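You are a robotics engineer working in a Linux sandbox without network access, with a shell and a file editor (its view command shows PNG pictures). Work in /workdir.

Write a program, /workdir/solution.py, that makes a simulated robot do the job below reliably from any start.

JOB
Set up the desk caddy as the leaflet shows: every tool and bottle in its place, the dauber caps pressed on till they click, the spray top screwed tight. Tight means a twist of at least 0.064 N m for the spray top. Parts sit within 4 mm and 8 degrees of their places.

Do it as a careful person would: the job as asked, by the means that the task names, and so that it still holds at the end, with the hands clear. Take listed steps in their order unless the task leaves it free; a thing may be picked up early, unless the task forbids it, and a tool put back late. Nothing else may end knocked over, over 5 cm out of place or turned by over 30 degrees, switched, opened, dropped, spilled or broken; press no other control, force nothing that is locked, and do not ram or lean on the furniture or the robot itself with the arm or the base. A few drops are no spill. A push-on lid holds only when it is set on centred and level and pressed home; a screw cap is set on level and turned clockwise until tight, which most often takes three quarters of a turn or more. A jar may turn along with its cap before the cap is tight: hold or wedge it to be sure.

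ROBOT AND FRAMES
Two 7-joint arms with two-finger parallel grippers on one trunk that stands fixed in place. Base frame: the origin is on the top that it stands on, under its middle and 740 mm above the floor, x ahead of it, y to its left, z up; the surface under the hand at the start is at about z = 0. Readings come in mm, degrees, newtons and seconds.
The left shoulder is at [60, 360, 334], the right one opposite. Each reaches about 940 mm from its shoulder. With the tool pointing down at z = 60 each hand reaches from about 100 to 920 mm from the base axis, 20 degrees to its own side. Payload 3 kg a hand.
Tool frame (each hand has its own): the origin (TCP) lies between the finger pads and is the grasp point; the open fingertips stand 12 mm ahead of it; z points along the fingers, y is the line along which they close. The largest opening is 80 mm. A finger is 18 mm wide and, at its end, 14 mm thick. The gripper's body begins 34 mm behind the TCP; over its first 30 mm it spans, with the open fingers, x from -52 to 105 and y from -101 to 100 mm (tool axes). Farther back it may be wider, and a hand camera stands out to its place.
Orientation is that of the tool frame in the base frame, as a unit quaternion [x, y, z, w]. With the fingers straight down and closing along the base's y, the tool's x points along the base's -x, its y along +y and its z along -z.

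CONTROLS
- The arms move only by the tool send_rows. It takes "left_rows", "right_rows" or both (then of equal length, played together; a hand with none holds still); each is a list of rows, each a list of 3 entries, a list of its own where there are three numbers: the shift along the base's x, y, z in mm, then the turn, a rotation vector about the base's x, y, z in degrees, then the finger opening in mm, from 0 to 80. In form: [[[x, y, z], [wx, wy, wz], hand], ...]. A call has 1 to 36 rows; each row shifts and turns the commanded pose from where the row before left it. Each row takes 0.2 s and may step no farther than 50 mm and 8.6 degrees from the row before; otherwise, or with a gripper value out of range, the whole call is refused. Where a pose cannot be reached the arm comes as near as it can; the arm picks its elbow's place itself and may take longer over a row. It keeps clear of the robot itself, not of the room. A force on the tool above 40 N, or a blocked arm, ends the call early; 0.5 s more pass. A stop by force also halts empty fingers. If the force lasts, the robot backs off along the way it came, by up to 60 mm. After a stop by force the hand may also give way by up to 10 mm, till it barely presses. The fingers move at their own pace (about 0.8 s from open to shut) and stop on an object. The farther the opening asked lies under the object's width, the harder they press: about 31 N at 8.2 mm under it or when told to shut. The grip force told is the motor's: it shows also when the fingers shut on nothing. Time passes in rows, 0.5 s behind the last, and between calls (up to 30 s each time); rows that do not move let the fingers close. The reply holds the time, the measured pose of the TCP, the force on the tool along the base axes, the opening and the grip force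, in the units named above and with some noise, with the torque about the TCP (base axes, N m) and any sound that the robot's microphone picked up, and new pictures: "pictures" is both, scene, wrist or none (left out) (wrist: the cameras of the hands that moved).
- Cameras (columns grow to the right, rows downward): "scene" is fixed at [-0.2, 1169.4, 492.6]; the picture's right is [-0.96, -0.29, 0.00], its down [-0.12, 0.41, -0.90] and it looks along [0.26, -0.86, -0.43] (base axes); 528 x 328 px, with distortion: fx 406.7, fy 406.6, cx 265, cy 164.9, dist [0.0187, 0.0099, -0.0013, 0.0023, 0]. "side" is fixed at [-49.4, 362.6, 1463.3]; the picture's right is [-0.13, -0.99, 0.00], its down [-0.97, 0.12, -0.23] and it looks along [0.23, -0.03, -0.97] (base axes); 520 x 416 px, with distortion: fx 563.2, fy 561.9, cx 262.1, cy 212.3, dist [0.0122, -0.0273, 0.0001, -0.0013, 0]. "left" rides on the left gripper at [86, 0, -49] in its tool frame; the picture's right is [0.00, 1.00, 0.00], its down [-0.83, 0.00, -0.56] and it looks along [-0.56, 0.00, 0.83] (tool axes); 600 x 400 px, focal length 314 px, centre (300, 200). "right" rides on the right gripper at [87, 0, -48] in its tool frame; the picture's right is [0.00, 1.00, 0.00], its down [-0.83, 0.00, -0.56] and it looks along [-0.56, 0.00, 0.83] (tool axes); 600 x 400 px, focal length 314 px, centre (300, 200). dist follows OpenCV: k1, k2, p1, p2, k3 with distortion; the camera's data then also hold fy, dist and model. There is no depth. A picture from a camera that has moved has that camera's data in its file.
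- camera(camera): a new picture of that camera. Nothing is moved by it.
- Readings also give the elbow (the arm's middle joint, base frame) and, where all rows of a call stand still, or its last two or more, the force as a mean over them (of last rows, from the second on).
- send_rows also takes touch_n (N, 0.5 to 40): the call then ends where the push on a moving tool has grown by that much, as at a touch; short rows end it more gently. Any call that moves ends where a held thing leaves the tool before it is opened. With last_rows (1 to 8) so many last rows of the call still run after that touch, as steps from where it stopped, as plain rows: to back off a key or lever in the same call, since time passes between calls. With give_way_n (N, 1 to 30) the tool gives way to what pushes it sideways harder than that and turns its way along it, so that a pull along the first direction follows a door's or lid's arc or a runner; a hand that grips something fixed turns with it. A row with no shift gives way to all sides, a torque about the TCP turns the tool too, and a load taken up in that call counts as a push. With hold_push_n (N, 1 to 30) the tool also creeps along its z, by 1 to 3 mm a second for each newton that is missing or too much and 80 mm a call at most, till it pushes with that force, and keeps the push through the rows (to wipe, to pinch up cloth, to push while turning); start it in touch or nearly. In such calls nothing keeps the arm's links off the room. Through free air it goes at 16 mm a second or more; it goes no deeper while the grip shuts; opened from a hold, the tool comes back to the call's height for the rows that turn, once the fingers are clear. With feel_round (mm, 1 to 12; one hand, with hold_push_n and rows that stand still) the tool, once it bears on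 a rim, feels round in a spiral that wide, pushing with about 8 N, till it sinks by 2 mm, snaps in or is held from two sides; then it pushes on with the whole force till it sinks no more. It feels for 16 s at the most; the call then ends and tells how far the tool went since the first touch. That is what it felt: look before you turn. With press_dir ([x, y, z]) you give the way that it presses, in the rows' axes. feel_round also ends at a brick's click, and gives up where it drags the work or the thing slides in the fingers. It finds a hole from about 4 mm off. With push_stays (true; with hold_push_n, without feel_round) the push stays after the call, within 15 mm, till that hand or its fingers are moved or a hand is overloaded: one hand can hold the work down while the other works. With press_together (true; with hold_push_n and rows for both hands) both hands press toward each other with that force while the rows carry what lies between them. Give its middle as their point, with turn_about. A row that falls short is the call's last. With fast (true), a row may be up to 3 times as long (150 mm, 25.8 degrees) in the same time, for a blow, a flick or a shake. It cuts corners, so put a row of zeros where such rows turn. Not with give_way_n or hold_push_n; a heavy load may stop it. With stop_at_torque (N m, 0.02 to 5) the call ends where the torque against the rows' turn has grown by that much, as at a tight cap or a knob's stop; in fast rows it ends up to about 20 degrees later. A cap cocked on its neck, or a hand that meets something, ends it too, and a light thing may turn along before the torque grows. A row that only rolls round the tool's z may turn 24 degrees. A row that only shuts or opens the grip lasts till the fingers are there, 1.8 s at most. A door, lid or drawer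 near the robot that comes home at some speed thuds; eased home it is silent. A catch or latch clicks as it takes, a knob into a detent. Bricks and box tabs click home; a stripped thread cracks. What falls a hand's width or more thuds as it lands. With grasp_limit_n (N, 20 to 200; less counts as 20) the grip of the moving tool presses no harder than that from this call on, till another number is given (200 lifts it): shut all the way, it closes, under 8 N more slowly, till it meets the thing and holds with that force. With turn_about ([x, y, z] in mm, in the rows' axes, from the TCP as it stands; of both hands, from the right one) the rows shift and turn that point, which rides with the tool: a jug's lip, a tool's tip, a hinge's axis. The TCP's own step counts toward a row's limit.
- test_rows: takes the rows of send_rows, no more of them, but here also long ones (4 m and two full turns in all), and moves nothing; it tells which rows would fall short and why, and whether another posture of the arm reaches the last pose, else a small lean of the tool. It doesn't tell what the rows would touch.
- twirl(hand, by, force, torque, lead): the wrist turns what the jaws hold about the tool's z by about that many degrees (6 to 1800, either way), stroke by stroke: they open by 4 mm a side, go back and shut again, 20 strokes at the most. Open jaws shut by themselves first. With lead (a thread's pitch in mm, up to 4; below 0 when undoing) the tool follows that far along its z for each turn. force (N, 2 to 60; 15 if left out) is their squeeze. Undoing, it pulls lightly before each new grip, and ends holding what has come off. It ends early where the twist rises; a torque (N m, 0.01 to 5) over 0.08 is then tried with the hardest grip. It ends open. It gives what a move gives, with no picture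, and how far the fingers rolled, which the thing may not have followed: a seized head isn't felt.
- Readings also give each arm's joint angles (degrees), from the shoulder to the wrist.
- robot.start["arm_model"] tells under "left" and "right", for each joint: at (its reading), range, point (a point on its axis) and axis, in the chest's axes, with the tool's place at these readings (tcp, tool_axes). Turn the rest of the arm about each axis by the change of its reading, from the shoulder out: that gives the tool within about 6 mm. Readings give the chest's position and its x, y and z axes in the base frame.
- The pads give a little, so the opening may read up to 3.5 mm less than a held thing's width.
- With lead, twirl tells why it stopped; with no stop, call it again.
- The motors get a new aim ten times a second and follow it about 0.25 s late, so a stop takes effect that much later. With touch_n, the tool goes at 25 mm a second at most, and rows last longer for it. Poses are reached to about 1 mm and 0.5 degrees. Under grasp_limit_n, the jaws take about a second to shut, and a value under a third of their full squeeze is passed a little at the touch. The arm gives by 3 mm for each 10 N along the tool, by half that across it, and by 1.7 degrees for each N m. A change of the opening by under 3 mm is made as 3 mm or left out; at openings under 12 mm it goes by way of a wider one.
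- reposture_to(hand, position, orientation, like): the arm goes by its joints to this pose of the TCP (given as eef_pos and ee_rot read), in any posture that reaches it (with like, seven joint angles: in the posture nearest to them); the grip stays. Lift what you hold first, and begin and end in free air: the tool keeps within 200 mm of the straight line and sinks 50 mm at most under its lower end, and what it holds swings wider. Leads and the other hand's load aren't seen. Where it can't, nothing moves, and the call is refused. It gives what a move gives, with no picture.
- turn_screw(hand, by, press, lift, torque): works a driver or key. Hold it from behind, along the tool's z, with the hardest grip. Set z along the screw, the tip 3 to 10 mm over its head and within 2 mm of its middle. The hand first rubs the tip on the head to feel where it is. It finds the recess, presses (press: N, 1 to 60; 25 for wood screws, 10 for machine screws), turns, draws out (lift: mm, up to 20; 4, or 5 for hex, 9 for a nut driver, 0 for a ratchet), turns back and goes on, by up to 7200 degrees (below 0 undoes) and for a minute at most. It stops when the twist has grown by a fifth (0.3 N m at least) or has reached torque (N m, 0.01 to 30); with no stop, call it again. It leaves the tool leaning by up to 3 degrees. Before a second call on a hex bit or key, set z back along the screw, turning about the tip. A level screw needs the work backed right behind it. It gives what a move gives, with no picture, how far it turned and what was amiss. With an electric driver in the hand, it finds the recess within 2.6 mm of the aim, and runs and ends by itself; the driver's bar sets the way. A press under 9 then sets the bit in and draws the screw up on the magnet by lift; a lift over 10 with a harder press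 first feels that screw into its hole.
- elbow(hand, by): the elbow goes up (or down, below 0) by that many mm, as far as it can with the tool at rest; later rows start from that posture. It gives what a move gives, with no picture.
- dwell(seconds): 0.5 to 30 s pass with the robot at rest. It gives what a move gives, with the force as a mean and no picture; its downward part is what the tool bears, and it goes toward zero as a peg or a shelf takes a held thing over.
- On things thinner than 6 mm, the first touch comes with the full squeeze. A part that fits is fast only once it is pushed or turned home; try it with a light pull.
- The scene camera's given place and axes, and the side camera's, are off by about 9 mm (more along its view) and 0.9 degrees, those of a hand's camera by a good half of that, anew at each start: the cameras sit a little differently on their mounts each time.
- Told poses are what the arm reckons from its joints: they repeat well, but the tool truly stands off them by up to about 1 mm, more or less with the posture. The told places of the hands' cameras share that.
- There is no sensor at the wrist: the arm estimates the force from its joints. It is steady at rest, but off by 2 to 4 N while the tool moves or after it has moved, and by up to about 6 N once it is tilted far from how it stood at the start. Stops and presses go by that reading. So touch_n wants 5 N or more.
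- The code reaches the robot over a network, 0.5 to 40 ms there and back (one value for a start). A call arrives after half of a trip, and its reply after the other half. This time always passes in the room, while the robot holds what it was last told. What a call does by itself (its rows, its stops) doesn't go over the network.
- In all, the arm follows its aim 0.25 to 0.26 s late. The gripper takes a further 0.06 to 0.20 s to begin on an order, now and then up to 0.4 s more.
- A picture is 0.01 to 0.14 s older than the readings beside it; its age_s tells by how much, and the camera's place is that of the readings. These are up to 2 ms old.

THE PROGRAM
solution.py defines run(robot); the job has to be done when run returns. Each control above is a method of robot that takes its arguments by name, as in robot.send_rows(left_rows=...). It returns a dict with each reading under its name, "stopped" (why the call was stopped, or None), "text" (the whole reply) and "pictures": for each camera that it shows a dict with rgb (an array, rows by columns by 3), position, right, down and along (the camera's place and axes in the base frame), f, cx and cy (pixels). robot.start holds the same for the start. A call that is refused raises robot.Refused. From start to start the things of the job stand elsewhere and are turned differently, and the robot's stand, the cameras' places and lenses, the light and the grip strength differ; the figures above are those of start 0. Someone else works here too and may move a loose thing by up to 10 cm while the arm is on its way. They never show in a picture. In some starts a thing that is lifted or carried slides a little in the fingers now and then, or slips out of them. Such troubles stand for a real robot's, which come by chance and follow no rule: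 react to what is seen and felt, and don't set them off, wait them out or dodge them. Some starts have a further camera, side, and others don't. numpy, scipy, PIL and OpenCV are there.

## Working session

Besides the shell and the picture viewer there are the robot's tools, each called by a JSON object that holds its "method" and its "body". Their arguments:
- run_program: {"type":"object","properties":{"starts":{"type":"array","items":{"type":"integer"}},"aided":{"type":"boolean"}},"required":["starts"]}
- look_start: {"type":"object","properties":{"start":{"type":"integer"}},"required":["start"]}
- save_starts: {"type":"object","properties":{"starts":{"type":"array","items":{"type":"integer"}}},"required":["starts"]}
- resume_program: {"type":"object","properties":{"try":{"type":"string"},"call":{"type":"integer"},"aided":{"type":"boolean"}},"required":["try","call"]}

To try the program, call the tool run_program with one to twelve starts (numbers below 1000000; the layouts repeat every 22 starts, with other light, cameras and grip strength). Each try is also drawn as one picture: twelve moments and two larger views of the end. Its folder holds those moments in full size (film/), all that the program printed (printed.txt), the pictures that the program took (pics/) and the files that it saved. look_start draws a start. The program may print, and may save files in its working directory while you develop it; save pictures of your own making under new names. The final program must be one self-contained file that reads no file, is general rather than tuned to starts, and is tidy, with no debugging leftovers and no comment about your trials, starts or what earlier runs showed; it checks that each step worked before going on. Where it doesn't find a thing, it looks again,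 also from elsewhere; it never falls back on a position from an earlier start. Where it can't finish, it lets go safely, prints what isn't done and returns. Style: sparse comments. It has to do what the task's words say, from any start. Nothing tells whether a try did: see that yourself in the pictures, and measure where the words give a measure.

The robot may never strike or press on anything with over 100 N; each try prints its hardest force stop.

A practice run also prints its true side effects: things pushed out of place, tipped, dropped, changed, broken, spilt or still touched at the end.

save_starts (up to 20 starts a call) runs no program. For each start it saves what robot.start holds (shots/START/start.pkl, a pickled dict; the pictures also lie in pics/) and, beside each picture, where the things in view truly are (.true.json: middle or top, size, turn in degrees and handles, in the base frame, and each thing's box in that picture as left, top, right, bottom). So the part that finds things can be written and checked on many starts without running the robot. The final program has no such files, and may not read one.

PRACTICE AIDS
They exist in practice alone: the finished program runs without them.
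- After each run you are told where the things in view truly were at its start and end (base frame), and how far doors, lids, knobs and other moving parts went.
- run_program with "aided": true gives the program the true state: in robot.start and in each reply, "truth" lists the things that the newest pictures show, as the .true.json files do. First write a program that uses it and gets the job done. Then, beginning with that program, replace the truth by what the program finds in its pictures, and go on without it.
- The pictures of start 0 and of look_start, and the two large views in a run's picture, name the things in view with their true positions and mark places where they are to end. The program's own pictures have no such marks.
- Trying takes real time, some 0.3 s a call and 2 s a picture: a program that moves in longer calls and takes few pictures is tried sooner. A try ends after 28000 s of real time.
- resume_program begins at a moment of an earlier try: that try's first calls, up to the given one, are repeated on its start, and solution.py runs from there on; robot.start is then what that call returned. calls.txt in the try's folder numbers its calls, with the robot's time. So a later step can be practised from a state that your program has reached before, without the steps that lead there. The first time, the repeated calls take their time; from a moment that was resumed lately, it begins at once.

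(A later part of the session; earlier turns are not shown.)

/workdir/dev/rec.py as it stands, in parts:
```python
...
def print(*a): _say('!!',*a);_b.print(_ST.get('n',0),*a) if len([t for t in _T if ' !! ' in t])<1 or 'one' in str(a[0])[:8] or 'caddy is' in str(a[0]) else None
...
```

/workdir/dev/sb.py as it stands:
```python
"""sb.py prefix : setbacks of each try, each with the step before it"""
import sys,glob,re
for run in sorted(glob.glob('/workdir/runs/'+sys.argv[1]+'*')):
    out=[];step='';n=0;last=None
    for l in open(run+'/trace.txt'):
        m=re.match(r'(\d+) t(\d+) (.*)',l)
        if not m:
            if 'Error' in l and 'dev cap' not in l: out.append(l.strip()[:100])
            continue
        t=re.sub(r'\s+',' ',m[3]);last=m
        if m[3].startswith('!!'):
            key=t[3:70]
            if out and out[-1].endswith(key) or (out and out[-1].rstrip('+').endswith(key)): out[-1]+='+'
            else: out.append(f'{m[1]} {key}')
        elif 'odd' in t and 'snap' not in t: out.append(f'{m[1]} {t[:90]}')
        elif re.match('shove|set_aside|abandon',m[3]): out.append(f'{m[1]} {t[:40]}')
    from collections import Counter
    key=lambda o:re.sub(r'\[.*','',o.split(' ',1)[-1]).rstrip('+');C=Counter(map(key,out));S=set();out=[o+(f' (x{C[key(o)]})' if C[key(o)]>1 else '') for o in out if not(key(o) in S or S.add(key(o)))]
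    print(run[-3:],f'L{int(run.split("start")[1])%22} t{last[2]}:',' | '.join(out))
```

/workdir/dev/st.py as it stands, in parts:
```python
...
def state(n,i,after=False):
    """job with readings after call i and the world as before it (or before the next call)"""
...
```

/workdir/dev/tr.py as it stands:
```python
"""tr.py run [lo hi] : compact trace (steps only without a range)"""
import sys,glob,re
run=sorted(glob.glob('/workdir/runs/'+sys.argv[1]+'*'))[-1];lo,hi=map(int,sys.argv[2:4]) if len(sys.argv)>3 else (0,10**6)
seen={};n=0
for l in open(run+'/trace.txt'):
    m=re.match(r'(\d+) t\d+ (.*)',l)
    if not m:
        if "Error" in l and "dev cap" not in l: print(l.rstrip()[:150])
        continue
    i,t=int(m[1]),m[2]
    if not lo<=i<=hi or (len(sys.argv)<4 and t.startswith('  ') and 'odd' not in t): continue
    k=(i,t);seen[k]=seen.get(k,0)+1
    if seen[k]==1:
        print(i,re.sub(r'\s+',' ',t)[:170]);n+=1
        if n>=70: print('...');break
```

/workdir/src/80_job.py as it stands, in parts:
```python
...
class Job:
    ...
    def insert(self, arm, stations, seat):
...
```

{"method": "run_program", "body": {"starts": [410,420,426,427,429,430,431,433,435,436,437,438], "aided": true}}

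```text
start 410: the program ran to its end; ended at 1616 s after 843 calls; force stops 0; side effects: none; picture: runs/045_start410/film.png
truly, at the start (base frame, mm): desk caddy middle [313.0, 327.0, 15.0], turned -89.0 degrees; spotted cup middle [520.0, 654.0, 39.0], turned -123.0 degrees; dome brush middle [424.0, 39.0, 28.0], turned -85.0 degrees; caddy divider middle [441.0, 180.0, 44.0], turned -99.0 degrees; pocket ruler middle [254.0, 640.0, 16.0], turned 171.0 degrees; paper creaser middle [343.0, 635.0, 17.0], turned 171.0 degrees; black dauber middle [506.0, -19.0, 39.0], turned 178.0 degrees; teal dauber middle [454.0, 388.0, 39.0], turned 74.0 degrees; pink dauber middle [224.0, 23.0, 39.0], turned 102.0 degrees; spritz bottle middle [86.0, 136.0, 40.0], turned -17.0 degrees; mini mister middle [269.0, -43.0, 41.0], turned 163.0 degrees; stamp scrubber middle [180.0, 208.0, 31.0], turned 60.0 degrees; mop brush middle [209.0, 640.0, 20.0], turned 170.0 degrees; glue pen middle [301.0, 646.0, 20.0], turned 171.0 degrees; detail brush middle [386.0, 620.0, 19.0], turned 171.0 degrees; dauber cap middle [214.0, 130.0, 10.0], turned 2.0 degrees
truly, at the end (base frame, mm): desk caddy middle [313.0, 327.0, 15.0], turned -89.0 degrees; spotted cup middle [347.0, 432.0, 45.0], turned -89.0 degrees; dome brush middle [268.0, 433.0, 34.0], turned 140.0 degrees; caddy divider middle [313.0, 347.0, 46.0], turned -179.0 degrees; pocket ruler middle [252.0, 378.0, 81.0], turned -88.0 degrees; paper creaser middle [288.0, 379.0, 71.0], turned -89.0 degrees; black dauber middle [355.0, 313.0, 45.0], turned -90.0 degrees; teal dauber middle [355.0, 263.0, 45.0], turned 87.0 degrees; pink dauber middle [357.0, 212.0, 45.0], turned 168.0 degrees;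 spritz bottle middle [272.0, 311.0, 46.0], turned -2.0 degrees; mini mister middle [275.0, 261.0, 47.0], turned 13.0 degrees; stamp scrubber middle [275.0, 211.0, 37.0], turned 32.0 degrees; mop brush middle [361.0, 412.0, 94.0], turned 78.0 degrees; glue pen middle [336.0, 411.0, 73.0], turned 153.0 degrees; detail brush middle [348.0, 434.0, 85.0], turned 132.0 degrees; dauber cap middle [355.0, 313.0, 80.0], turned -25.0 degrees
843 Not done: spray top

start 420: the program ran to its end; ended at 1601 s after 939 calls; force stops 0; side effects: none; picture: runs/045_start420/film.png
truly, at the start (base frame, mm): desk caddy middle [308.0, 130.0, 15.0], turned -90.0 degrees; spotted cup middle [477.0, 229.0, 39.0], turned -61.0 degrees; dome brush middle [98.0, -17.0, 28.0], turned -123.0 degrees; caddy divider middle [458.0, 20.0, 44.0], turned -82.0 degrees; pocket ruler middle [293.0, 466.0, 16.0], turned 155.0 degrees; paper creaser middle [376.0, 438.0, 17.0], turned 155.0 degrees; black dauber middle [217.0, -103.0, 39.0], turned -46.0 degrees; teal dauber middle [452.0, -178.0, 39.0], turned -15.0 degrees; pink dauber middle [158.0, -239.0, 39.0], turned 130.0 degrees; spritz bottle middle [52.0, -155.0, 40.0], turned 114.0 degrees; mini mister middle [449.0, -84.0, 41.0], turned 50.0 degrees; stamp scrubber middle [595.0, -186.0, 31.0], turned 40.0 degrees; mop brush middle [249.0, 479.0, 20.0], turned 155.0 degrees; glue pen middle [339.0, 460.0, 20.0], turned 155.0 degrees; detail brush middle [414.0, 412.0, 19.0], turned 155.0 degrees; dauber cap middle [393.0, -126.0, 10.0], turned -35.0 degrees
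truly, at the end (base frame, mm): desk caddy middle [305.0, 131.0, 15.0], turned -90.0 degrees; spotted cup middle [342.0, 235.0, 45.0], turned -90.0 degrees; dome brush middle [261.0, 239.0, 34.0], turned -96.0 degrees; caddy divider middle [305.0, 151.0, 46.0], turned 0.0 degrees; pocket ruler middle [242.0, 183.0, 81.0], turned -90.0 degrees; paper creaser middle [281.0, 183.0, 71.0], turned -91.0 degrees; black dauber middle [347.0, 114.0, 45.0], turned 123.0 degrees; teal dauber middle [347.0, 64.0, 45.0], turned -17.0 degrees; pink dauber middle [347.0, 14.0, 45.0], turned 2.0 degrees; spritz bottle middle [265.0, 114.0, 46.0], turned -144.0 degrees; mini mister middle [265.0, 65.0, 47.0], turned 95.0 degrees; stamp scrubber middle [264.0, 15.0, 37.0], turned 39.0 degrees; mop brush middle [355.0, 214.0, 94.0], turned -55.0 degrees; glue pen middle [329.0, 215.0, 73.0], turned 90.0 degrees; detail brush middle [342.0, 236.0, 85.0], turned 128.0 degrees; dauber cap middle [347.0, 14.0, 80.0], turned 7.0 degrees
939 The caddy is set up.

start 426: the program ran to its end; ended at 1864 s after 1118 calls; force stops 0; side effects: caddy ruler on the floor; picture: runs/045_start426/film.png
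truly, at the start (base frame, mm): desk caddy middle [308.0, -70.0, 15.0], turned -90.0 degrees; spotted cup middle [468.0, 65.0, 39.0], turned -137.0 degrees; dome brush middle [272.0, -314.0, 28.0], turned 155.0 degrees; caddy divider middle [478.0, -177.0, 44.0], turned -81.0 degrees; pocket ruler middle [189.0, 203.0, 16.0], turned 176.0 degrees; paper creaser middle [278.0, 207.0, 17.0], turned 176.0 degrees; black dauber middle [594.0, -400.0, 39.0], turned 40.0 degrees; teal dauber middle [502.0, -312.0, 39.0], turned -61.0 degrees; pink dauber middle [295.0, -438.0, 39.0], turned 33.0 degrees; spritz bottle middle [402.0, -256.0, 40.0], turned 66.0 degrees; mini mister middle [300.0, -248.0, 41.0], turned 122.0 degrees; stamp scrubber middle [229.0, -406.0, 31.0], turned -123.0 degrees; mop brush middle [144.0, 198.0, 20.0], turned 176.0 degrees; glue pen middle [235.0, 214.0, 20.0], turned 176.0 degrees; detail brush middle [322.0, 196.0, 19.0], turned 176.0 degrees; dauber cap middle [162.0, -115.0, 10.0], turned 85.0 degrees
truly, at the end (base frame, mm): desk caddy middle [310.0, -71.0, 15.0], turned -90.0 degrees; spotted cup middle [347.0, 32.0, 45.0], turned -90.0 degrees; dome brush middle [266.0, 37.0, 34.0], turned 155.0 degrees; caddy divider middle [479.0, -178.0, 44.0], turned -81.0 degrees; pocket ruler middle [251.0, 668.0, -738.0], turned -56.0 degrees; paper creaser middle [286.0, -19.0, 71.0], turned -91.0 degrees; black dauber middle [352.0, -88.0, 45.0], turned 44.0 degrees; teal dauber middle [351.0, -137.0, 45.0], turned -115.0 degrees; pink dauber middle [351.0, -186.0, 45.0], turned -144.0 degrees; spritz bottle middle [269.0, -86.0, 46.0], turned 98.0 degrees; mini mister middle [270.0, -136.0, 47.0], turned 122.0 degrees; stamp scrubber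 middle [269.0, -187.0, 37.0], turned 97.0 degrees; mop brush middle [360.0, 11.0, 94.0], turned 45.0 degrees; glue pen middle [334.0, 12.0, 73.0], turned 88.0 degrees; detail brush middle [348.0, 34.0, 85.0], turned 113.0 degrees; dauber cap middle [352.0, -88.0, 80.0], turned 84.0 degrees
CRASH RuntimeError('dev cap')

start 427: the program ran to its end; ended at 814 s after 370 calls; force stops 2, the hardest at 43 N; side effects: caddy spritz is still touched; picture: runs/045_start427/film.png
truly, at the start (base frame, mm): desk caddy middle [308.0, 230.0, 15.0], turned -90.0 degrees; spotted cup middle [602.0, 489.0, 39.0], turned -107.0 degrees; dome brush middle [450.0, 229.0, 28.0], turned 142.0 degrees; caddy divider middle [442.0, 62.0, 44.0], turned -106.0 degrees; pocket ruler middle [346.0, 522.0, 16.0], turned 163.0 degrees; paper creaser middle [433.0, 506.0, 17.0], turned 163.0 degrees; black dauber middle [341.0, 32.0, 39.0], turned -20.0 degrees; teal dauber middle [453.0, -82.0, 39.0], turned 22.0 degrees; pink dauber middle [151.0, -168.0, 39.0], turned 25.0 degrees; spritz bottle middle [155.0, 119.0, 40.0], turned -62.0 degrees; mini mister middle [254.0, 21.0, 41.0], turned -61.0 degrees; stamp scrubber middle [297.0, -70.0, 31.0], turned -82.0 degrees; mop brush middle [301.0, 528.0, 20.0], turned 163.0 degrees; glue pen middle [393.0, 522.0, 20.0], turned 163.0 degrees; detail brush middle [474.0, 485.0, 19.0], turned 163.0 degrees; dauber cap middle [169.0, -97.0, 10.0], turned -63.0 degrees
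truly, at the end (base frame, mm): desk caddy middle [312.0, 230.0, 15.0], turned -94.0 degrees; spotted cup middle [602.0, 489.0, 39.0], turned -107.0 degrees; dome brush middle [450.0, 229.0, 28.0], turned 142.0 degrees; caddy divider middle [314.0, 250.0, 46.0], turned -4.0 degrees; pocket ruler middle [346.0, 522.0, 16.0], turned 163.0 degrees; paper creaser middle [433.0, 506.0, 17.0], turned 163.0 degrees; black dauber middle [539.0, -217.0, 39.0], turned -79.0 degrees; teal dauber middle [349.0, 161.0, 45.0], turned 4.0 degrees; pink dauber middle [346.0, 111.0, 45.0], turned -127.0 degrees; spritz bottle middle [544.0, -218.0, 118.0], turned -90.0 degrees; mini mister middle [254.0, 21.0, 41.0], turned -61.0 degrees; stamp scrubber middle [297.0, -70.0, 31.0], turned -82.0 degrees; mop brush middle [301.0, 528.0, 20.0], turned 163.0 degrees; glue pen middle [393.0, 522.0, 20.0], turned 163.0 degrees; detail brush middle [474.0, 485.0, 19.0], turned 163.0 degrees; dauber cap middle [349.0, 161.0, 80.0], turned -66.0 degrees
CRASH RuntimeError('dev cap')

start 429: the program ran to its end; ended at 1448 s after 864 calls; force stops 0; side effects: none; picture: runs/045_start429/film.png
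truly, at the start (base frame, mm): desk caddy middle [308.0, 30.0, 15.0], turned -90.0 degrees; spotted cup middle [454.0, 118.0, 39.0], turned 69.0 degrees; dome brush middle [485.0, -305.0, 28.0], turned -151.0 degrees; caddy divider middle [506.0, -49.0, 44.0], turned -92.0 degrees; pocket ruler middle [246.0, 336.0, 16.0], turned -161.0 degrees; paper creaser middle [326.0, 375.0, 17.0], turned -161.0 degrees; black dauber middle [375.0, -278.0, 39.0], turned -172.0 degrees; teal dauber middle [291.0, -194.0, 39.0], turned 74.0 degrees; pink dauber middle [472.0, -216.0, 39.0], turned -163.0 degrees; spritz bottle middle [235.0, -286.0, 40.0], turned -125.0 degrees; mini mister middle [434.0, -138.0, 41.0], turned 97.0 degrees; stamp scrubber middle [108.0, -27.0, 31.0], turned 167.0 degrees; mop brush middle [206.0, 314.0, 20.0], turned -161.0 degrees; glue pen middle [284.0, 364.0, 20.0], turned -161.0 degrees; detail brush middle [371.0, 382.0, 19.0], turned -161.0 degrees; dauber cap middle [190.0, -117.0, 10.0], turned -179.0 degrees
truly, at the end (base frame, mm): desk caddy middle [307.0, 29.0, 15.0], turned -90.0 degrees; spotted cup middle [341.0, 132.0, 45.0], turned -87.0 degrees; dome brush middle [263.0, 137.0, 34.0], turned 60.0 degrees; caddy divider middle [307.0, 49.0, 46.0], turned 180.0 degrees; pocket ruler middle [246.0, 81.0, 81.0], turned -90.0 degrees; paper creaser middle [282.0, 81.0, 71.0], turned -90.0 degrees; black dauber middle [349.0, 12.0, 45.0], turned -77.0 degrees; teal dauber middle [349.0, -36.0, 45.0], turned 78.0 degrees; pink dauber middle [350.0, -87.0, 45.0], turned -160.0 degrees; spritz bottle middle [266.0, 14.0, 46.0], turned -6.0 degrees; mini mister middle [267.0, -38.0, 47.0], turned 81.0 degrees; stamp scrubber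 middle [267.0, -87.0, 37.0], turned 76.0 degrees; mop brush middle [355.0, 113.0, 94.0], turned 88.0 degrees; glue pen middle [328.0, 112.0, 73.0], turned 126.0 degrees; detail brush middle [340.0, 135.0, 85.0], turned 129.0 degrees; dauber cap middle [349.0, 12.0, 80.0], turned 148.0 degrees
864 The caddy is set up.

start 430: the program ran to its end; ended at 1309 s after 782 calls; force stops 0; side effects: none; picture: runs/045_start430/film.png
truly, at the start (base frame, mm): desk caddy middle [299.0, 87.0, 15.0], turned -89.0 degrees; spotted cup middle [433.0, 179.0, 39.0], turned -72.0 degrees; dome brush middle [559.0, -195.0, 28.0], turned 40.0 degrees; caddy divider middle [466.0, -48.0, 44.0], turned -109.0 degrees; pocket ruler middle [321.0, 372.0, 16.0], turned -165.0 degrees; paper creaser middle [403.0, 404.0, 17.0], turned -165.0 degrees; black dauber middle [460.0, -248.0, 39.0], turned -45.0 degrees; teal dauber middle [112.0, -99.0, 39.0], turned 107.0 degrees; pink dauber middle [205.0, -235.0, 39.0], turned 154.0 degrees; spritz bottle middle [381.0, -109.0, 40.0], turned -45.0 degrees; mini mister middle [318.0, -98.0, 41.0], turned 46.0 degrees; stamp scrubber middle [83.0, -38.0, 31.0], turned 33.0 degrees; mop brush middle [279.0, 354.0, 20.0], turned -165.0 degrees; glue pen middle [361.0, 397.0, 20.0], turned -165.0 degrees; detail brush middle [449.0, 408.0, 19.0], turned -165.0 degrees; dauber cap middle [122.0, -167.0, 10.0], turned 93.0 degrees
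truly, at the end (base frame, mm): desk caddy middle [299.0, 85.0, 15.0], turned -89.0 degrees; spotted cup middle [334.0, 190.0, 45.0], turned -90.0 degrees; dome brush middle [256.0, 192.0, 34.0], turned -170.0 degrees; caddy divider middle [299.0, 105.0, 46.0], turned -179.0 degrees; pocket ruler middle [238.0, 137.0, 81.0], turned -89.0 degrees; paper creaser middle [274.0, 137.0, 71.0], turned -89.0 degrees; black dauber middle [341.0, 69.0, 45.0], turned 4.0 degrees; teal dauber middle [342.0, 20.0, 45.0], turned 137.0 degrees; pink dauber middle [343.0, -31.0, 45.0], turned -161.0 degrees; spritz bottle middle [259.0, 69.0, 46.0], turned -164.0 degrees; mini mister middle [260.0, 18.0, 47.0], turned 122.0 degrees; stamp scrubber middle [261.0, -32.0, 37.0], turned -42.0 degrees; mop brush middle [348.0, 169.0, 94.0], turned 62.0 degrees; glue pen middle [321.0, 169.0, 73.0], turned 107.0 degrees; detail brush middle [335.0, 192.0, 85.0], turned 127.0 degrees; dauber cap middle [342.0, 20.0, 80.0], turned 73.0 degrees
782 The caddy is set up.

start 431: the program ran to its end; ended at 1429 s after 872 calls; force stops 0; side effects: none; picture: runs/045_start431/film.png
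truly, at the start (base frame, mm): desk caddy middle [318.0, 7.0, 15.0], turned -90.0 degrees; spotted cup middle [599.0, 285.0, 39.0], turned 18.0 degrees; dome brush middle [473.0, 55.0, 28.0], turned 83.0 degrees; caddy divider middle [475.0, -72.0, 44.0], turned -100.0 degrees; pocket ruler middle [273.0, 303.0, 16.0], turned -175.0 degrees; paper creaser middle [360.0, 320.0, 17.0], turned -175.0 degrees; black dauber middle [64.0, -179.0, 39.0], turned -101.0 degrees; teal dauber middle [252.0, -226.0, 39.0], turned 177.0 degrees; pink dauber middle [455.0, -351.0, 39.0], turned -116.0 degrees; spritz bottle middle [360.0, -344.0, 40.0], turned 90.0 degrees; mini mister middle [165.0, -274.0, 41.0], turned -179.0 degrees; stamp scrubber middle [540.0, -326.0, 31.0], turned 28.0 degrees; mop brush middle [228.0, 292.0, 20.0], turned -175.0 degrees; glue pen middle [317.0, 320.0, 20.0], turned -175.0 degrees; detail brush middle [405.0, 316.0, 19.0], turned -175.0 degrees; dauber cap middle [391.0, -183.0, 10.0], turned -164.0 degrees
truly, at the end (base frame, mm): desk caddy middle [318.0, 5.0, 15.0], turned -90.0 degrees; spotted cup middle [354.0, 110.0, 45.0], turned -91.0 degrees; dome brush middle [274.0, 112.0, 34.0], turned -7.0 degrees; caddy divider middle [318.0, 26.0, 46.0], turned 0.0 degrees; pocket ruler middle [257.0, 57.0, 81.0], turned -90.0 degrees; paper creaser middle [293.0, 58.0, 71.0], turned -90.0 degrees; black dauber middle [360.0, -9.0, 45.0], turned 70.0 degrees; teal dauber middle [361.0, -61.0, 45.0], turned -169.0 degrees; pink dauber middle [360.0, -110.0, 45.0], turned 119.0 degrees; spritz bottle middle [277.0, -10.0, 46.0], turned 122.0 degrees; mini mister middle [278.0, -62.0, 47.0], turned 2.0 degrees; stamp scrubber middle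 [278.0, -112.0, 37.0], turned 148.0 degrees; mop brush middle [367.0, 89.0, 94.0], turned 77.0 degrees; glue pen middle [341.0, 89.0, 73.0], turned 91.0 degrees; detail brush middle [355.0, 112.0, 85.0], turned 131.0 degrees; dauber cap middle [361.0, -61.0, 80.0], turned -164.0 degrees
872 The caddy is set up.

start 433: the program ran to its end; ended at 1545 s after 913 calls; force stops 0; side effects: none; picture: runs/045_start433/film.png
truly, at the start (base frame, mm): desk caddy middle [335.0, 204.0, 15.0], turned -94.0 degrees; spotted cup middle [482.0, 309.0, 39.0], turned -99.0 degrees; dome brush middle [416.0, -75.0, 28.0], turned -156.0 degrees; caddy divider middle [480.0, 153.0, 44.0], turned -92.0 degrees; pocket ruler middle [335.0, 500.0, 16.0], turned 178.0 degrees; paper creaser middle [423.0, 507.0, 17.0], turned 178.0 degrees; black dauber middle [338.0, -121.0, 39.0], turned -174.0 degrees; teal dauber middle [457.0, 3.0, 39.0], turned -179.0 degrees; pink dauber middle [298.0, -28.0, 39.0], turned 141.0 degrees; spritz bottle middle [552.0, -205.0, 40.0], turned 177.0 degrees; mini mister middle [476.0, -150.0, 41.0], turned 69.0 degrees; stamp scrubber middle [80.0, 113.0, 31.0], turned -108.0 degrees; mop brush middle [290.0, 494.0, 20.0], turned 178.0 degrees; glue pen middle [381.0, 512.0, 20.0], turned 178.0 degrees; detail brush middle [468.0, 498.0, 19.0], turned 178.0 degrees; dauber cap middle [160.0, 273.0, 10.0], turned -59.0 degrees
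truly, at the end (base frame, mm): desk caddy middle [333.0, 206.0, 15.0], turned -94.0 degrees; spotted cup middle [377.0, 307.0, 45.0], turned -94.0 degrees; dome brush middle [300.0, 317.0, 34.0], turned 95.0 degrees; caddy divider middle [334.0, 226.0, 46.0], turned 176.0 degrees; pocket ruler middle [277.0, 262.0, 81.0], turned -94.0 degrees; paper creaser middle [313.0, 260.0, 71.0], turned -95.0 degrees; black dauber middle [374.0, 188.0, 45.0], turned -41.0 degrees; teal dauber middle [371.0, 137.0, 45.0], turned 177.0 degrees; pink dauber middle [367.0, 88.0, 45.0], turned 137.0 degrees; spritz bottle middle [291.0, 193.0, 46.0], turned -22.0 degrees; mini mister middle [288.0, 143.0, 47.0], turned 65.0 degrees; stamp scrubber middle [285.0, 94.0, 37.0], turned 83.0 degrees; mop brush middle [389.0, 286.0, 94.0], turned 75.0 degrees; glue pen middle [363.0, 288.0, 73.0], turned 148.0 degrees; detail brush middle [377.0, 310.0, 85.0], turned 124.0 degrees; dauber cap middle [367.0, 88.0, 80.0], turned -64.0 degrees
913 The caddy is set up.

start 435: the program ran to its end; ended at 1460 s after 856 calls; force stops 0; side effects: none; picture: runs/045_start435/film.png
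truly, at the start (base frame, mm): desk caddy middle [308.0, 330.0, 15.0], turned -90.0 degrees; spotted cup middle [445.0, 444.0, 39.0], turned -73.0 degrees; dome brush middle [138.0, 132.0, 28.0], turned -6.0 degrees; caddy divider middle [429.0, 259.0, 44.0], turned -87.0 degrees; pocket ruler middle [181.0, 658.0, 16.0], turned 150.0 degrees; paper creaser middle [262.0, 624.0, 17.0], turned 150.0 degrees; black dauber middle [318.0, 127.0, 39.0], turned -56.0 degrees; teal dauber middle [171.0, 202.0, 39.0], turned -159.0 degrees; pink dauber middle [201.0, -16.0, 39.0], turned 158.0 degrees; spritz bottle middle [85.0, -13.0, 40.0], turned -100.0 degrees; mini mister middle [260.0, 47.0, 41.0], turned -68.0 degrees; stamp scrubber middle [224.0, -78.0, 31.0], turned -161.0 degrees; mop brush middle [138.0, 674.0, 20.0], turned 150.0 degrees; glue pen middle [227.0, 648.0, 20.0], turned 150.0 degrees; detail brush middle [298.0, 595.0, 19.0], turned 150.0 degrees; dauber cap middle [181.0, 276.0, 10.0], turned -30.0 degrees
truly, at the end (base frame, mm): desk caddy middle [309.0, 330.0, 15.0], turned -90.0 degrees; spotted cup middle [345.0, 434.0, 45.0], turned -94.0 degrees; dome brush middle [266.0, 437.0, 34.0], turned -111.0 degrees; caddy divider middle [309.0, 350.0, 46.0], turned -180.0 degrees; pocket ruler middle [248.0, 382.0, 81.0], turned -90.0 degrees; paper creaser middle [284.0, 382.0, 71.0], turned -90.0 degrees; black dauber middle [351.0, 314.0, 45.0], turned 49.0 degrees; teal dauber middle [350.0, 263.0, 45.0], turned -155.0 degrees; pink dauber middle [351.0, 214.0, 45.0], turned 159.0 degrees; spritz bottle middle [268.0, 314.0, 46.0], turned 28.0 degrees; mini mister middle [269.0, 265.0, 47.0], turned -67.0 degrees; stamp scrubber middle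 [270.0, 214.0, 37.0], turned -12.0 degrees; mop brush middle [357.0, 414.0, 94.0], turned 72.0 degrees; glue pen middle [331.0, 416.0, 73.0], turned 165.0 degrees; detail brush middle [346.0, 436.0, 85.0], turned 146.0 degrees; dauber cap middle [350.0, 263.0, 80.0], turned -90.0 degrees
856 The caddy is set up.

start 436: the program ran to its end; ended at 1893 s after 1090 calls; force stops 0; side effects: none; picture: runs/045_start436/film.png
truly, at the start (base frame, mm): desk caddy middle [304.0, 313.0, 15.0], turned -87.0 degrees; spotted cup middle [539.0, 633.0, 39.0], turned -136.0 degrees; dome brush middle [539.0, 26.0, 28.0], turned 30.0 degrees; caddy divider middle [451.0, 279.0, 44.0], turned -92.0 degrees; pocket ruler middle [235.0, 579.0, 16.0], turned 170.0 degrees; paper creaser middle [323.0, 574.0, 17.0], turned 170.0 degrees; black dauber middle [388.0, 45.0, 39.0], turned 94.0 degrees; teal dauber middle [122.0, 118.0, 39.0], turned 105.0 degrees; pink dauber middle [321.0, 79.0, 39.0], turned -37.0 degrees; spritz bottle middle [257.0, 34.0, 40.0], turned 39.0 degrees; mini mister middle [537.0, -53.0, 41.0], turned -94.0 degrees; stamp scrubber middle [331.0, -51.0, 31.0], turned 176.0 degrees; mop brush middle [189.0, 580.0, 20.0], turned 170.0 degrees; glue pen middle [281.0, 585.0, 20.0], turned 170.0 degrees; detail brush middle [366.0, 559.0, 19.0], turned 170.0 degrees; dauber cap middle [454.0, 119.0, 10.0], turned -12.0 degrees
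truly, at the end (base frame, mm): desk caddy middle [308.0, 314.0, 15.0], turned -88.0 degrees; spotted cup middle [341.0, 420.0, 45.0], turned -89.0 degrees; dome brush middle [260.0, 419.0, 34.0], turned -105.0 degrees; caddy divider middle [307.0, 334.0, 46.0], turned 2.0 degrees; pocket ruler middle [246.0, 363.0, 81.0], turned -86.0 degrees; paper creaser middle [282.0, 365.0, 71.0], turned -89.0 degrees; black dauber middle [351.0, 300.0, 45.0], turned 35.0 degrees; teal dauber middle [353.0, 249.0, 45.0], turned 93.0 degrees; pink dauber middle [355.0, 200.0, 45.0], turned -55.0 degrees; spritz bottle middle [268.0, 297.0, 46.0], turned 43.0 degrees; mini mister middle [269.0, 247.0, 47.0], turned -76.0 degrees; stamp scrubber middle [272.0, 196.0, 37.0], turned -18.0 degrees; mop brush middle [355.0, 399.0, 94.0], turned -101.0 degrees; glue pen middle [330.0, 400.0, 73.0], turned 89.0 degrees; detail brush middle [341.0, 423.0, 85.0], turned 119.0 degrees; dauber cap middle [351.0, 300.0, 80.0], turned 50.0 degrees
1090 The caddy is set up.

start 437: the program ran to its end; ended at 1655 s after 985 calls; force stops 1, the hardest at 40 N; side effects: none; picture: runs/045_start437/film.png
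truly, at the start (base frame, mm): desk caddy middle [316.0, 442.0, 15.0], turned -85.0 degrees; spotted cup middle [470.0, 539.0, 39.0], turned 3.0 degrees; dome brush middle [489.0, 221.0, 28.0], turned -89.0 degrees; caddy divider middle [459.0, 385.0, 44.0], turned -91.0 degrees; pocket ruler middle [224.0, 726.0, 16.0], turned 171.0 degrees; paper creaser middle [313.0, 723.0, 17.0], turned 171.0 degrees; black dauber middle [272.0, 61.0, 39.0], turned 46.0 degrees; teal dauber middle [325.0, 140.0, 39.0], turned 111.0 degrees; pink dauber middle [436.0, 129.0, 39.0], turned 134.0 degrees; spritz bottle middle [288.0, 252.0, 40.0], turned 27.0 degrees; mini mister middle [610.0, 157.0, 41.0], turned -51.0 degrees; stamp scrubber middle [639.0, 269.0, 31.0], turned -1.0 degrees; mop brush middle [179.0, 725.0, 20.0], turned 171.0 degrees; glue pen middle [271.0, 733.0, 20.0], turned 171.0 degrees; detail brush middle [356.0, 708.0, 19.0], turned 171.0 degrees; dauber cap middle [160.0, 243.0, 10.0], turned -12.0 degrees
truly, at the end (base frame, mm): desk caddy middle [316.0, 442.0, 15.0], turned -85.0 degrees; spotted cup middle [344.0, 549.0, 45.0], turned -86.0 degrees; dome brush middle [264.0, 546.0, 34.0], turned -85.0 degrees; caddy divider middle [315.0, 462.0, 46.0], turned 5.0 degrees; pocket ruler middle [225.0, 726.0, 16.0], turned 171.0 degrees; paper creaser middle [411.0, -86.0, 27.0], turned 178.0 degrees; black dauber middle [360.0, 429.0, 45.0], turned 84.0 degrees; teal dauber middle [364.0, 381.0, 45.0], turned 173.0 degrees; pink dauber middle [367.0, 331.0, 45.0], turned 158.0 degrees; spritz bottle middle [277.0, 423.0, 46.0], turned -115.0 degrees; mini mister middle [282.0, 374.0, 47.0], turned 44.0 degrees; stamp scrubber middle [639.0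, 269.0, 31.0], turned -1.0 degrees; mop brush middle [359.0, 530.0, 94.0], turned 80.0 degrees; glue pen middle [334.0, 527.0, 73.0], turned -174.0 degrees; detail brush middle [344.0, 551.0, 85.0], turned 132.0 degrees; dauber cap middle [364.0, 381.0, 80.0], turned -38.0 degrees
CRASH RuntimeError('dev cap')

start 438: the program ran to its end; ended at 1597 s after 974 calls; force stops 0; side effects: none; picture: runs/045_start438/film.png
truly, at the start (base frame, mm): desk caddy middle [333.0, 130.0, 15.0], turned -90.0 degrees; spotted cup middle [558.0, 447.0, 39.0], turned -126.0 degrees; dome brush middle [90.0, -57.0, 28.0], turned 116.0 degrees; caddy divider middle [471.0, 131.0, 44.0], turned -72.0 degrees; pocket ruler middle [314.0, 453.0, 16.0], turned 164.0 degrees; paper creaser middle [402.0, 439.0, 17.0], turned 164.0 degrees; black dauber middle [125.0, -169.0, 39.0], turned 176.0 degrees; teal dauber middle [285.0, -60.0, 39.0], turned 106.0 degrees; pink dauber middle [464.0, -54.0, 39.0], turned 89.0 degrees; spritz bottle middle [399.0, -94.0, 40.0], turned -94.0 degrees; mini mister middle [374.0, -180.0, 41.0], turned 27.0 degrees; stamp scrubber middle [277.0, -229.0, 31.0], turned -88.0 degrees; mop brush middle [269.0, 458.0, 20.0], turned 164.0 degrees; glue pen middle [362.0, 454.0, 20.0], turned 164.0 degrees; detail brush middle [443.0, 419.0, 19.0], turned 164.0 degrees; dauber cap middle [181.0, 50.0, 10.0], turned -161.0 degrees
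truly, at the end (base frame, mm): desk caddy middle [335.0, 129.0, 15.0], turned -90.0 degrees; spotted cup middle [373.0, 233.0, 45.0], turned -89.0 degrees; dome brush middle [293.0, 237.0, 34.0], turned -139.0 degrees; caddy divider middle [335.0, 149.0, 46.0], turned 0.0 degrees; pocket ruler middle [275.0, 182.0, 81.0], turned -90.0 degrees; paper creaser middle [311.0, 181.0, 71.0], turned -90.0 degrees; black dauber middle [378.0, 113.0, 45.0], turned 25.0 degrees; teal dauber middle [377.0, 64.0, 45.0], turned 141.0 degrees; pink dauber middle [378.0, 13.0, 45.0], turned 110.0 degrees; spritz bottle middle [295.0, 113.0, 46.0], turned -4.0 degrees; mini mister middle [295.0, 64.0, 47.0], turned 26.0 degrees; stamp scrubber middle [295.0, 14.0, 37.0], turned -166.0 degrees; mop brush middle [386.0, 213.0, 94.0], turned 70.0 degrees; glue pen middle [361.0, 212.0, 73.0], turned 61.0 degrees; detail brush middle [373.0, 236.0, 85.0], turned 130.0 degrees; dauber cap middle [377.0, 64.0, 80.0], turned 169.0 degrees
974 The caddy is set up.
```

```bash
cd /workdir && python dev/sb.py 045 | cut -c1-900
```

```text
410 L14 t1616: 68 set_aside spray top | 82 spray top: the left hand shut to 0 mm, not 25 | 89 spray top: it isn't where it was (x2) | 272 second cap: it won't go in | 408 spray top: no hand gets at it+ (x2) | 646 ruler: the right hand finds no way there++ | 843 Not done: spray top
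420 L2 t1600: 246 third cap: it won't go in | 506 dome brush: it isn't where it was | 529 dome brush: it won't go in | 939 The caddy is set up.
426 L8 t1864: 64 set_aside spray top | 81 abandon spray top | 94 divider: it slipped out of the right hand | 103 divider: no hand gets at it+ (x2) | 207 second cap: it won't go in | 298 mister: it has shifted in the fingers | 708 mop brush: it isn't where it was | 811 ruler: it isn't where it was (x2) | 845 ruler: the left hand finds no way there | 882 ruler: the right hand met something | 909  odd {'heard': 'thud'} | 909 ruler: it slipped out of the left hand | 969 ruler: the ruler is nowhere to be seen+ (x2)
427 L9 t814: 103 black dauber: it isn't where it was (x2) | 120 black dauber: it won't go in (x2) | 130 black dauber: it has shifted in the fingers | 184 black dauber: no hand gets at it+ | 187 teal dauber: it isn't where it was | 195 teal dauber: it slipped out of the right hand | 265 second cap: it won't go in | 323 spritz bottle: it isn't where it was | 349 spritz bottle: it has shifted in the fingers | 351 spritz bottle: the right hand met something+
429 L11 t1448: 308 spray top: it slipped out of the left hand | 655 mop brush: no hand gets at it+ | 864 The caddy is set up.
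430 L12 t1309: 213 second cap: it isn't where it was | 782 The caddy is set up.
431 L13 t1429: 769 ruler: the left hand finds no way there | 872 The caddy is set up.
433 L15 t1545: 913 The caddy is set up.
435 L17 t1460: 64 set_aside spray top | 74 abandon spray top | 222 spritz bottle: it isn't where it was+ | 856 The caddy is set up.
436 L18 t1893: 67 set_aside spray top | 80 abandon spray top | 235 second cap: it won't go in | 279 third cap: it won't go in | 586 cup: it won't go in+ | 627 cup: it has shifted in the fingers | 835 creaser: the right hand finds no way there (x2) | 870  odd {'heard': 'thud'} | 870 creaser: it slipped out of the left hand | 1090 The caddy is set up.
437 L19 t1655: 68 set_aside spray top | 81 abandon spray top | 365 scrubber: it isn't where it was+ | 391 scrubber: no hand gets at it+ | 545 spray top: the left hand met something | 907 creaser: the right hand finds no way there+ | 961 creaser: there is nowhere to put it++++++ | 961 abandon creaser | 985 creaser: no hand gets at it
438 L20 t1597: 240 third cap: it won't go in+ | 251 third cap: it has shifted in the fingers | 348  odd {'heard': 'thud'} | 348 scrubber: it slipped out of the left hand | 974 The caddy is set up.
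```

```bash
cd /workdir && python dev/tr.py 045_start427 90 200 | cut -c1-125 | grep -v "feel False" | head -64
```

```text
90  hold [-2.7 -1.3 0.2] [0.2 0.3 0.2] like 0.86 wit2 w 2.9 
90  sight caddy [0.6 1.5 0. ] 0.0 0.86
90  aim [ -1.5 -0.8 -47.9] [0.1 0. 0.3] False
92  feel True left [-0. -0.2 5. ] F[-1. -0. 2.]
94  sight divider [-0.1 -0.6 0. ] 1.2 0.00
94 seek divider
96  travel right [340. 275. 186.] c7.4 q[19, 51, 62, 96, -58, 60, -119]
99  travel right [386. 126. 184.] c8.4 q[-9, 35, 64, 123, -28, 38, -50]
100  sight divider [-1.4 -0.1 0. ] 2.3 0.23
100  find divider [503.1 206.3 0. ] y89.2 t0 0.35
100  find divider None 0.00
100  find divider [490.2 184.6 30. ] y-90.7 t0 0.32
100  find divider [ 84.2 314.6 31.5] y52.3 t90 0.17
100  find divider [494.6 195.7 20. ] y-90.8 t0 0.34
100  find divider [497.1 198.5 14. ] y89.2 t0 0.30
100  find divider [500.6 212.2 6. ] y-90.8 t0 0.37
100  seek [307.9 250.9 6. ] y2.3 t0
100 take black dauber right s63 b0 y0 c0.3 at [341. 31.3 0. ] y0.0 t0
102  travel right [341. 32. 98.] c0.0 q[-7, 28, 56, 138, -44, 34, -50]
103  sight black dauber [-1.5 -0.3 0. ] 0.0 0.10
103  find black dauber [331.7 34.6 0. ] y-0.0 t0 0.40
103  find black dauber [357.3 36.3 17. ] y-105.6 t90 0.19
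103  find black dauber [307.4 122.9 30. ] y0.0 t0 0.11
103  find black dauber [310.6 123.7 47. ] y-135.4 t90 0.13
103  find black dauber [325. 63.1 20. ] y-0.0 t0 0.10
103  find black dauber [316. -48.4 37. ] y-65.0 t90 0.19
103  find black dauber None 0.00
103  find black dauber [303. 27.9 31. ] y145.1 t90 0.14
103  find black dauber [308.9 -60.2 23. ] y-76.1 t90 0.19
103 !! black dauber: it isn't where it was
104 take black dauber right s63 b0 y0 c0.3 at [331.7 34.6 0. ] y-0.0 t0
106  travel right [332. 35. 99.] c0.0 q[-8, 29, 58, 138, -47, 35, -62]
107  sight black dauber [-0.6 -2.2 0. ] -0.0 0.38
107  find black dauber [331. 32.3 0. ] y-0.0 t0 0.39
107  find black dauber [300.9 -56.4 17. ] y-37.3 t90 0.21
107  find black dauber [282.5 111. 30. ] y-0.0 t0 0.11
107  find black dauber [280.2 165.8 47. ] y-0.9 t90 0.19
107  find black dauber [273. 129.3 20. ] y-0.0 t0 0.35
107  find black dauber [249.2 149.8 37. ] y49.6 t90 0.24
107  find black dauber [266.5 135.3 14. ] y-0.0 t0 0.32
107  find black dauber [310.1 -49.5 31. ] y-50.4 t90 0.29
107  find black dauber [264.7 136.9 6. ] y-0.0 t0 0.33
107  find black dauber [304.2 -53. 23. ] y-43.8 t90 0.31
111  hold [ 0.1 -0. -0. ] [ 0. -0.1 -0. ] like 0.53 own w 33.1 
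111 insert black dauber right s63 b0 y-210 c0.0
113  travel right [351. 215. 116.] c0.0 q[24, 43, 44, 104, -38, 50, -18]
114  hold [0. 0. 0.2] [-0. 0. -0.] like 0.41 own w 33.1 
114  sight caddy [-2.8 2.9 0. ] -0.2 0.27
114  aim [ -3.1 4.9 -48.4] [ 0.2 -0.1 0. ] True
116  hold [-0. 0. -0.1] [-0. -0. 0.] like 0.43 own w 33.1 
116  sight caddy [0. 1.9 0. ] -0.8 0.31
116  aim [ -0.6 -0.5 -36. ] [-0.2 -0.3 0. ] True
117  feel True left [-0.2 0.8 5.9] F[-1. 1. 0.]
119  feel True left [0. 0.1 8.5] F[-2. -1. 1.]
120 !! black dauber: it won't go in
120 insert black dauber right s63 b0 y-210 c0.0
122  travel right [349. 220. 116.] c0.0 q[26, 43, 42, 103, -38, 49, -18]
124  travel left [340. 372. 120.] c2.4 q[-49, 26, 14, 143, 40, 89, 12]
127  travel left [427. 350. 139.] c6.2 q[-40, 35, 20, 122, 33, 99, 22]
130  hold [-20.5 0.1 -1.8] [-0.2 10.4 0.5] like 0.57 wit2 w 32.6 SLID 
130  sight caddy [ 0.8 -4.2 0. ] -0.5 0.27
130  aim [ -0.8 1.9 -43.4] [10.2 2.5 -0. ] False
130 !! black dauber: it has shifted in the fingers
130 insert black dauber right s67 b-10 y-210 c0.1
```

```bash
cd /workdir && sed -n 1,12p runs/045_start427*/trace.txt | cut -c1-170; python dev/sv.py 3 0.8 045_start427:22-24 045_start427:42 045_start427:94 045_start427:103 045_start427:114 045_start427:125; python - <<'E'
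import sys; sys.path.insert(0,'/workdir/dev')
from st import *
j=state('045_start427',103,True)
for a in j.arms: print(a.name,np.round(a.camera.tables).tolist())
E
```

```text
38 t57   find caddy [307.  214.3   0. ] y-89.9 t0 0.22
38 t57   calibrate [[1.1, 1.3, 13.4, -0.2, 1.2, -0.0], [3.3, 7.3, 11.4, 0.4, 1.1, -0.8]][305.8 230.2   0. ] y-89.8 t0
38 t57   calibrate [[3.0, 1.2, 13.5, -0.3, 0.2, 0.1], [4.9, 8.4, 11.0, 1.2, 0.4, -0.4]][307.8 229.8  -0. ] y-90.1 t0
38 t57   find leaflet [516.3 112.4   0.5] y-91.8 t30 0.68
41 t88   travel right [348. 206. 181.] c0.1 q[-74, -51, 114, 102, 79, 87, 46]
44 t96   travel right [286. 125. 150.] c2.8 q[-46, -29, 116, 136, 82, 26, -74]
45 t97   calibrate [[3.2, 1.5, 13.4, -0.1, 0.1, 0.1], [4.9, 8.8, 10.9, 1.4, 0.3, -0.6]][306.4 229.2  -0. ] y-90.1 t0
51 t106   travel right [ 202. -756.  379.] c0.0 q[-68, -24, -2, 137, 0, 68, 0]
53 t113   travel left [360. 267. 173.] c0.4 q[-32, -3, 36, 148, 27, 73, 19]
56 t121   travel left [280. 134. 159.] c3.7 q[0, 9, 64, 146, -39, 81, -14]
57 t122   calibrate [[3.1, 1.1, 13.6, -0.5, 0.2, 0.1], [4.9, 8.5, 11.0, 1.3, 0.4, -0.5]][308.7 229.6  -0. ] y-90.1 t0
57 t122   find rack [393.9 517.5   0. ] y163.0 t0 0.40
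left [[166.0, 199.0, 179.0], [173.0, 208.0, 187.0], [157.0, 189.0, 170.0], [147.0, 176.0, 159.0], [137.0, 166.0, 148.0], [170.0, 205.0, 185.0]]
right [[76.0, 98.0, 87.0], [74.0, 93.0, 83.0], [80.0, 101.0, 91.0], [77.0, 98.0, 88.0], [72.0, 93.0, 83.0], [70.0, 88.0, 79.0]]
```

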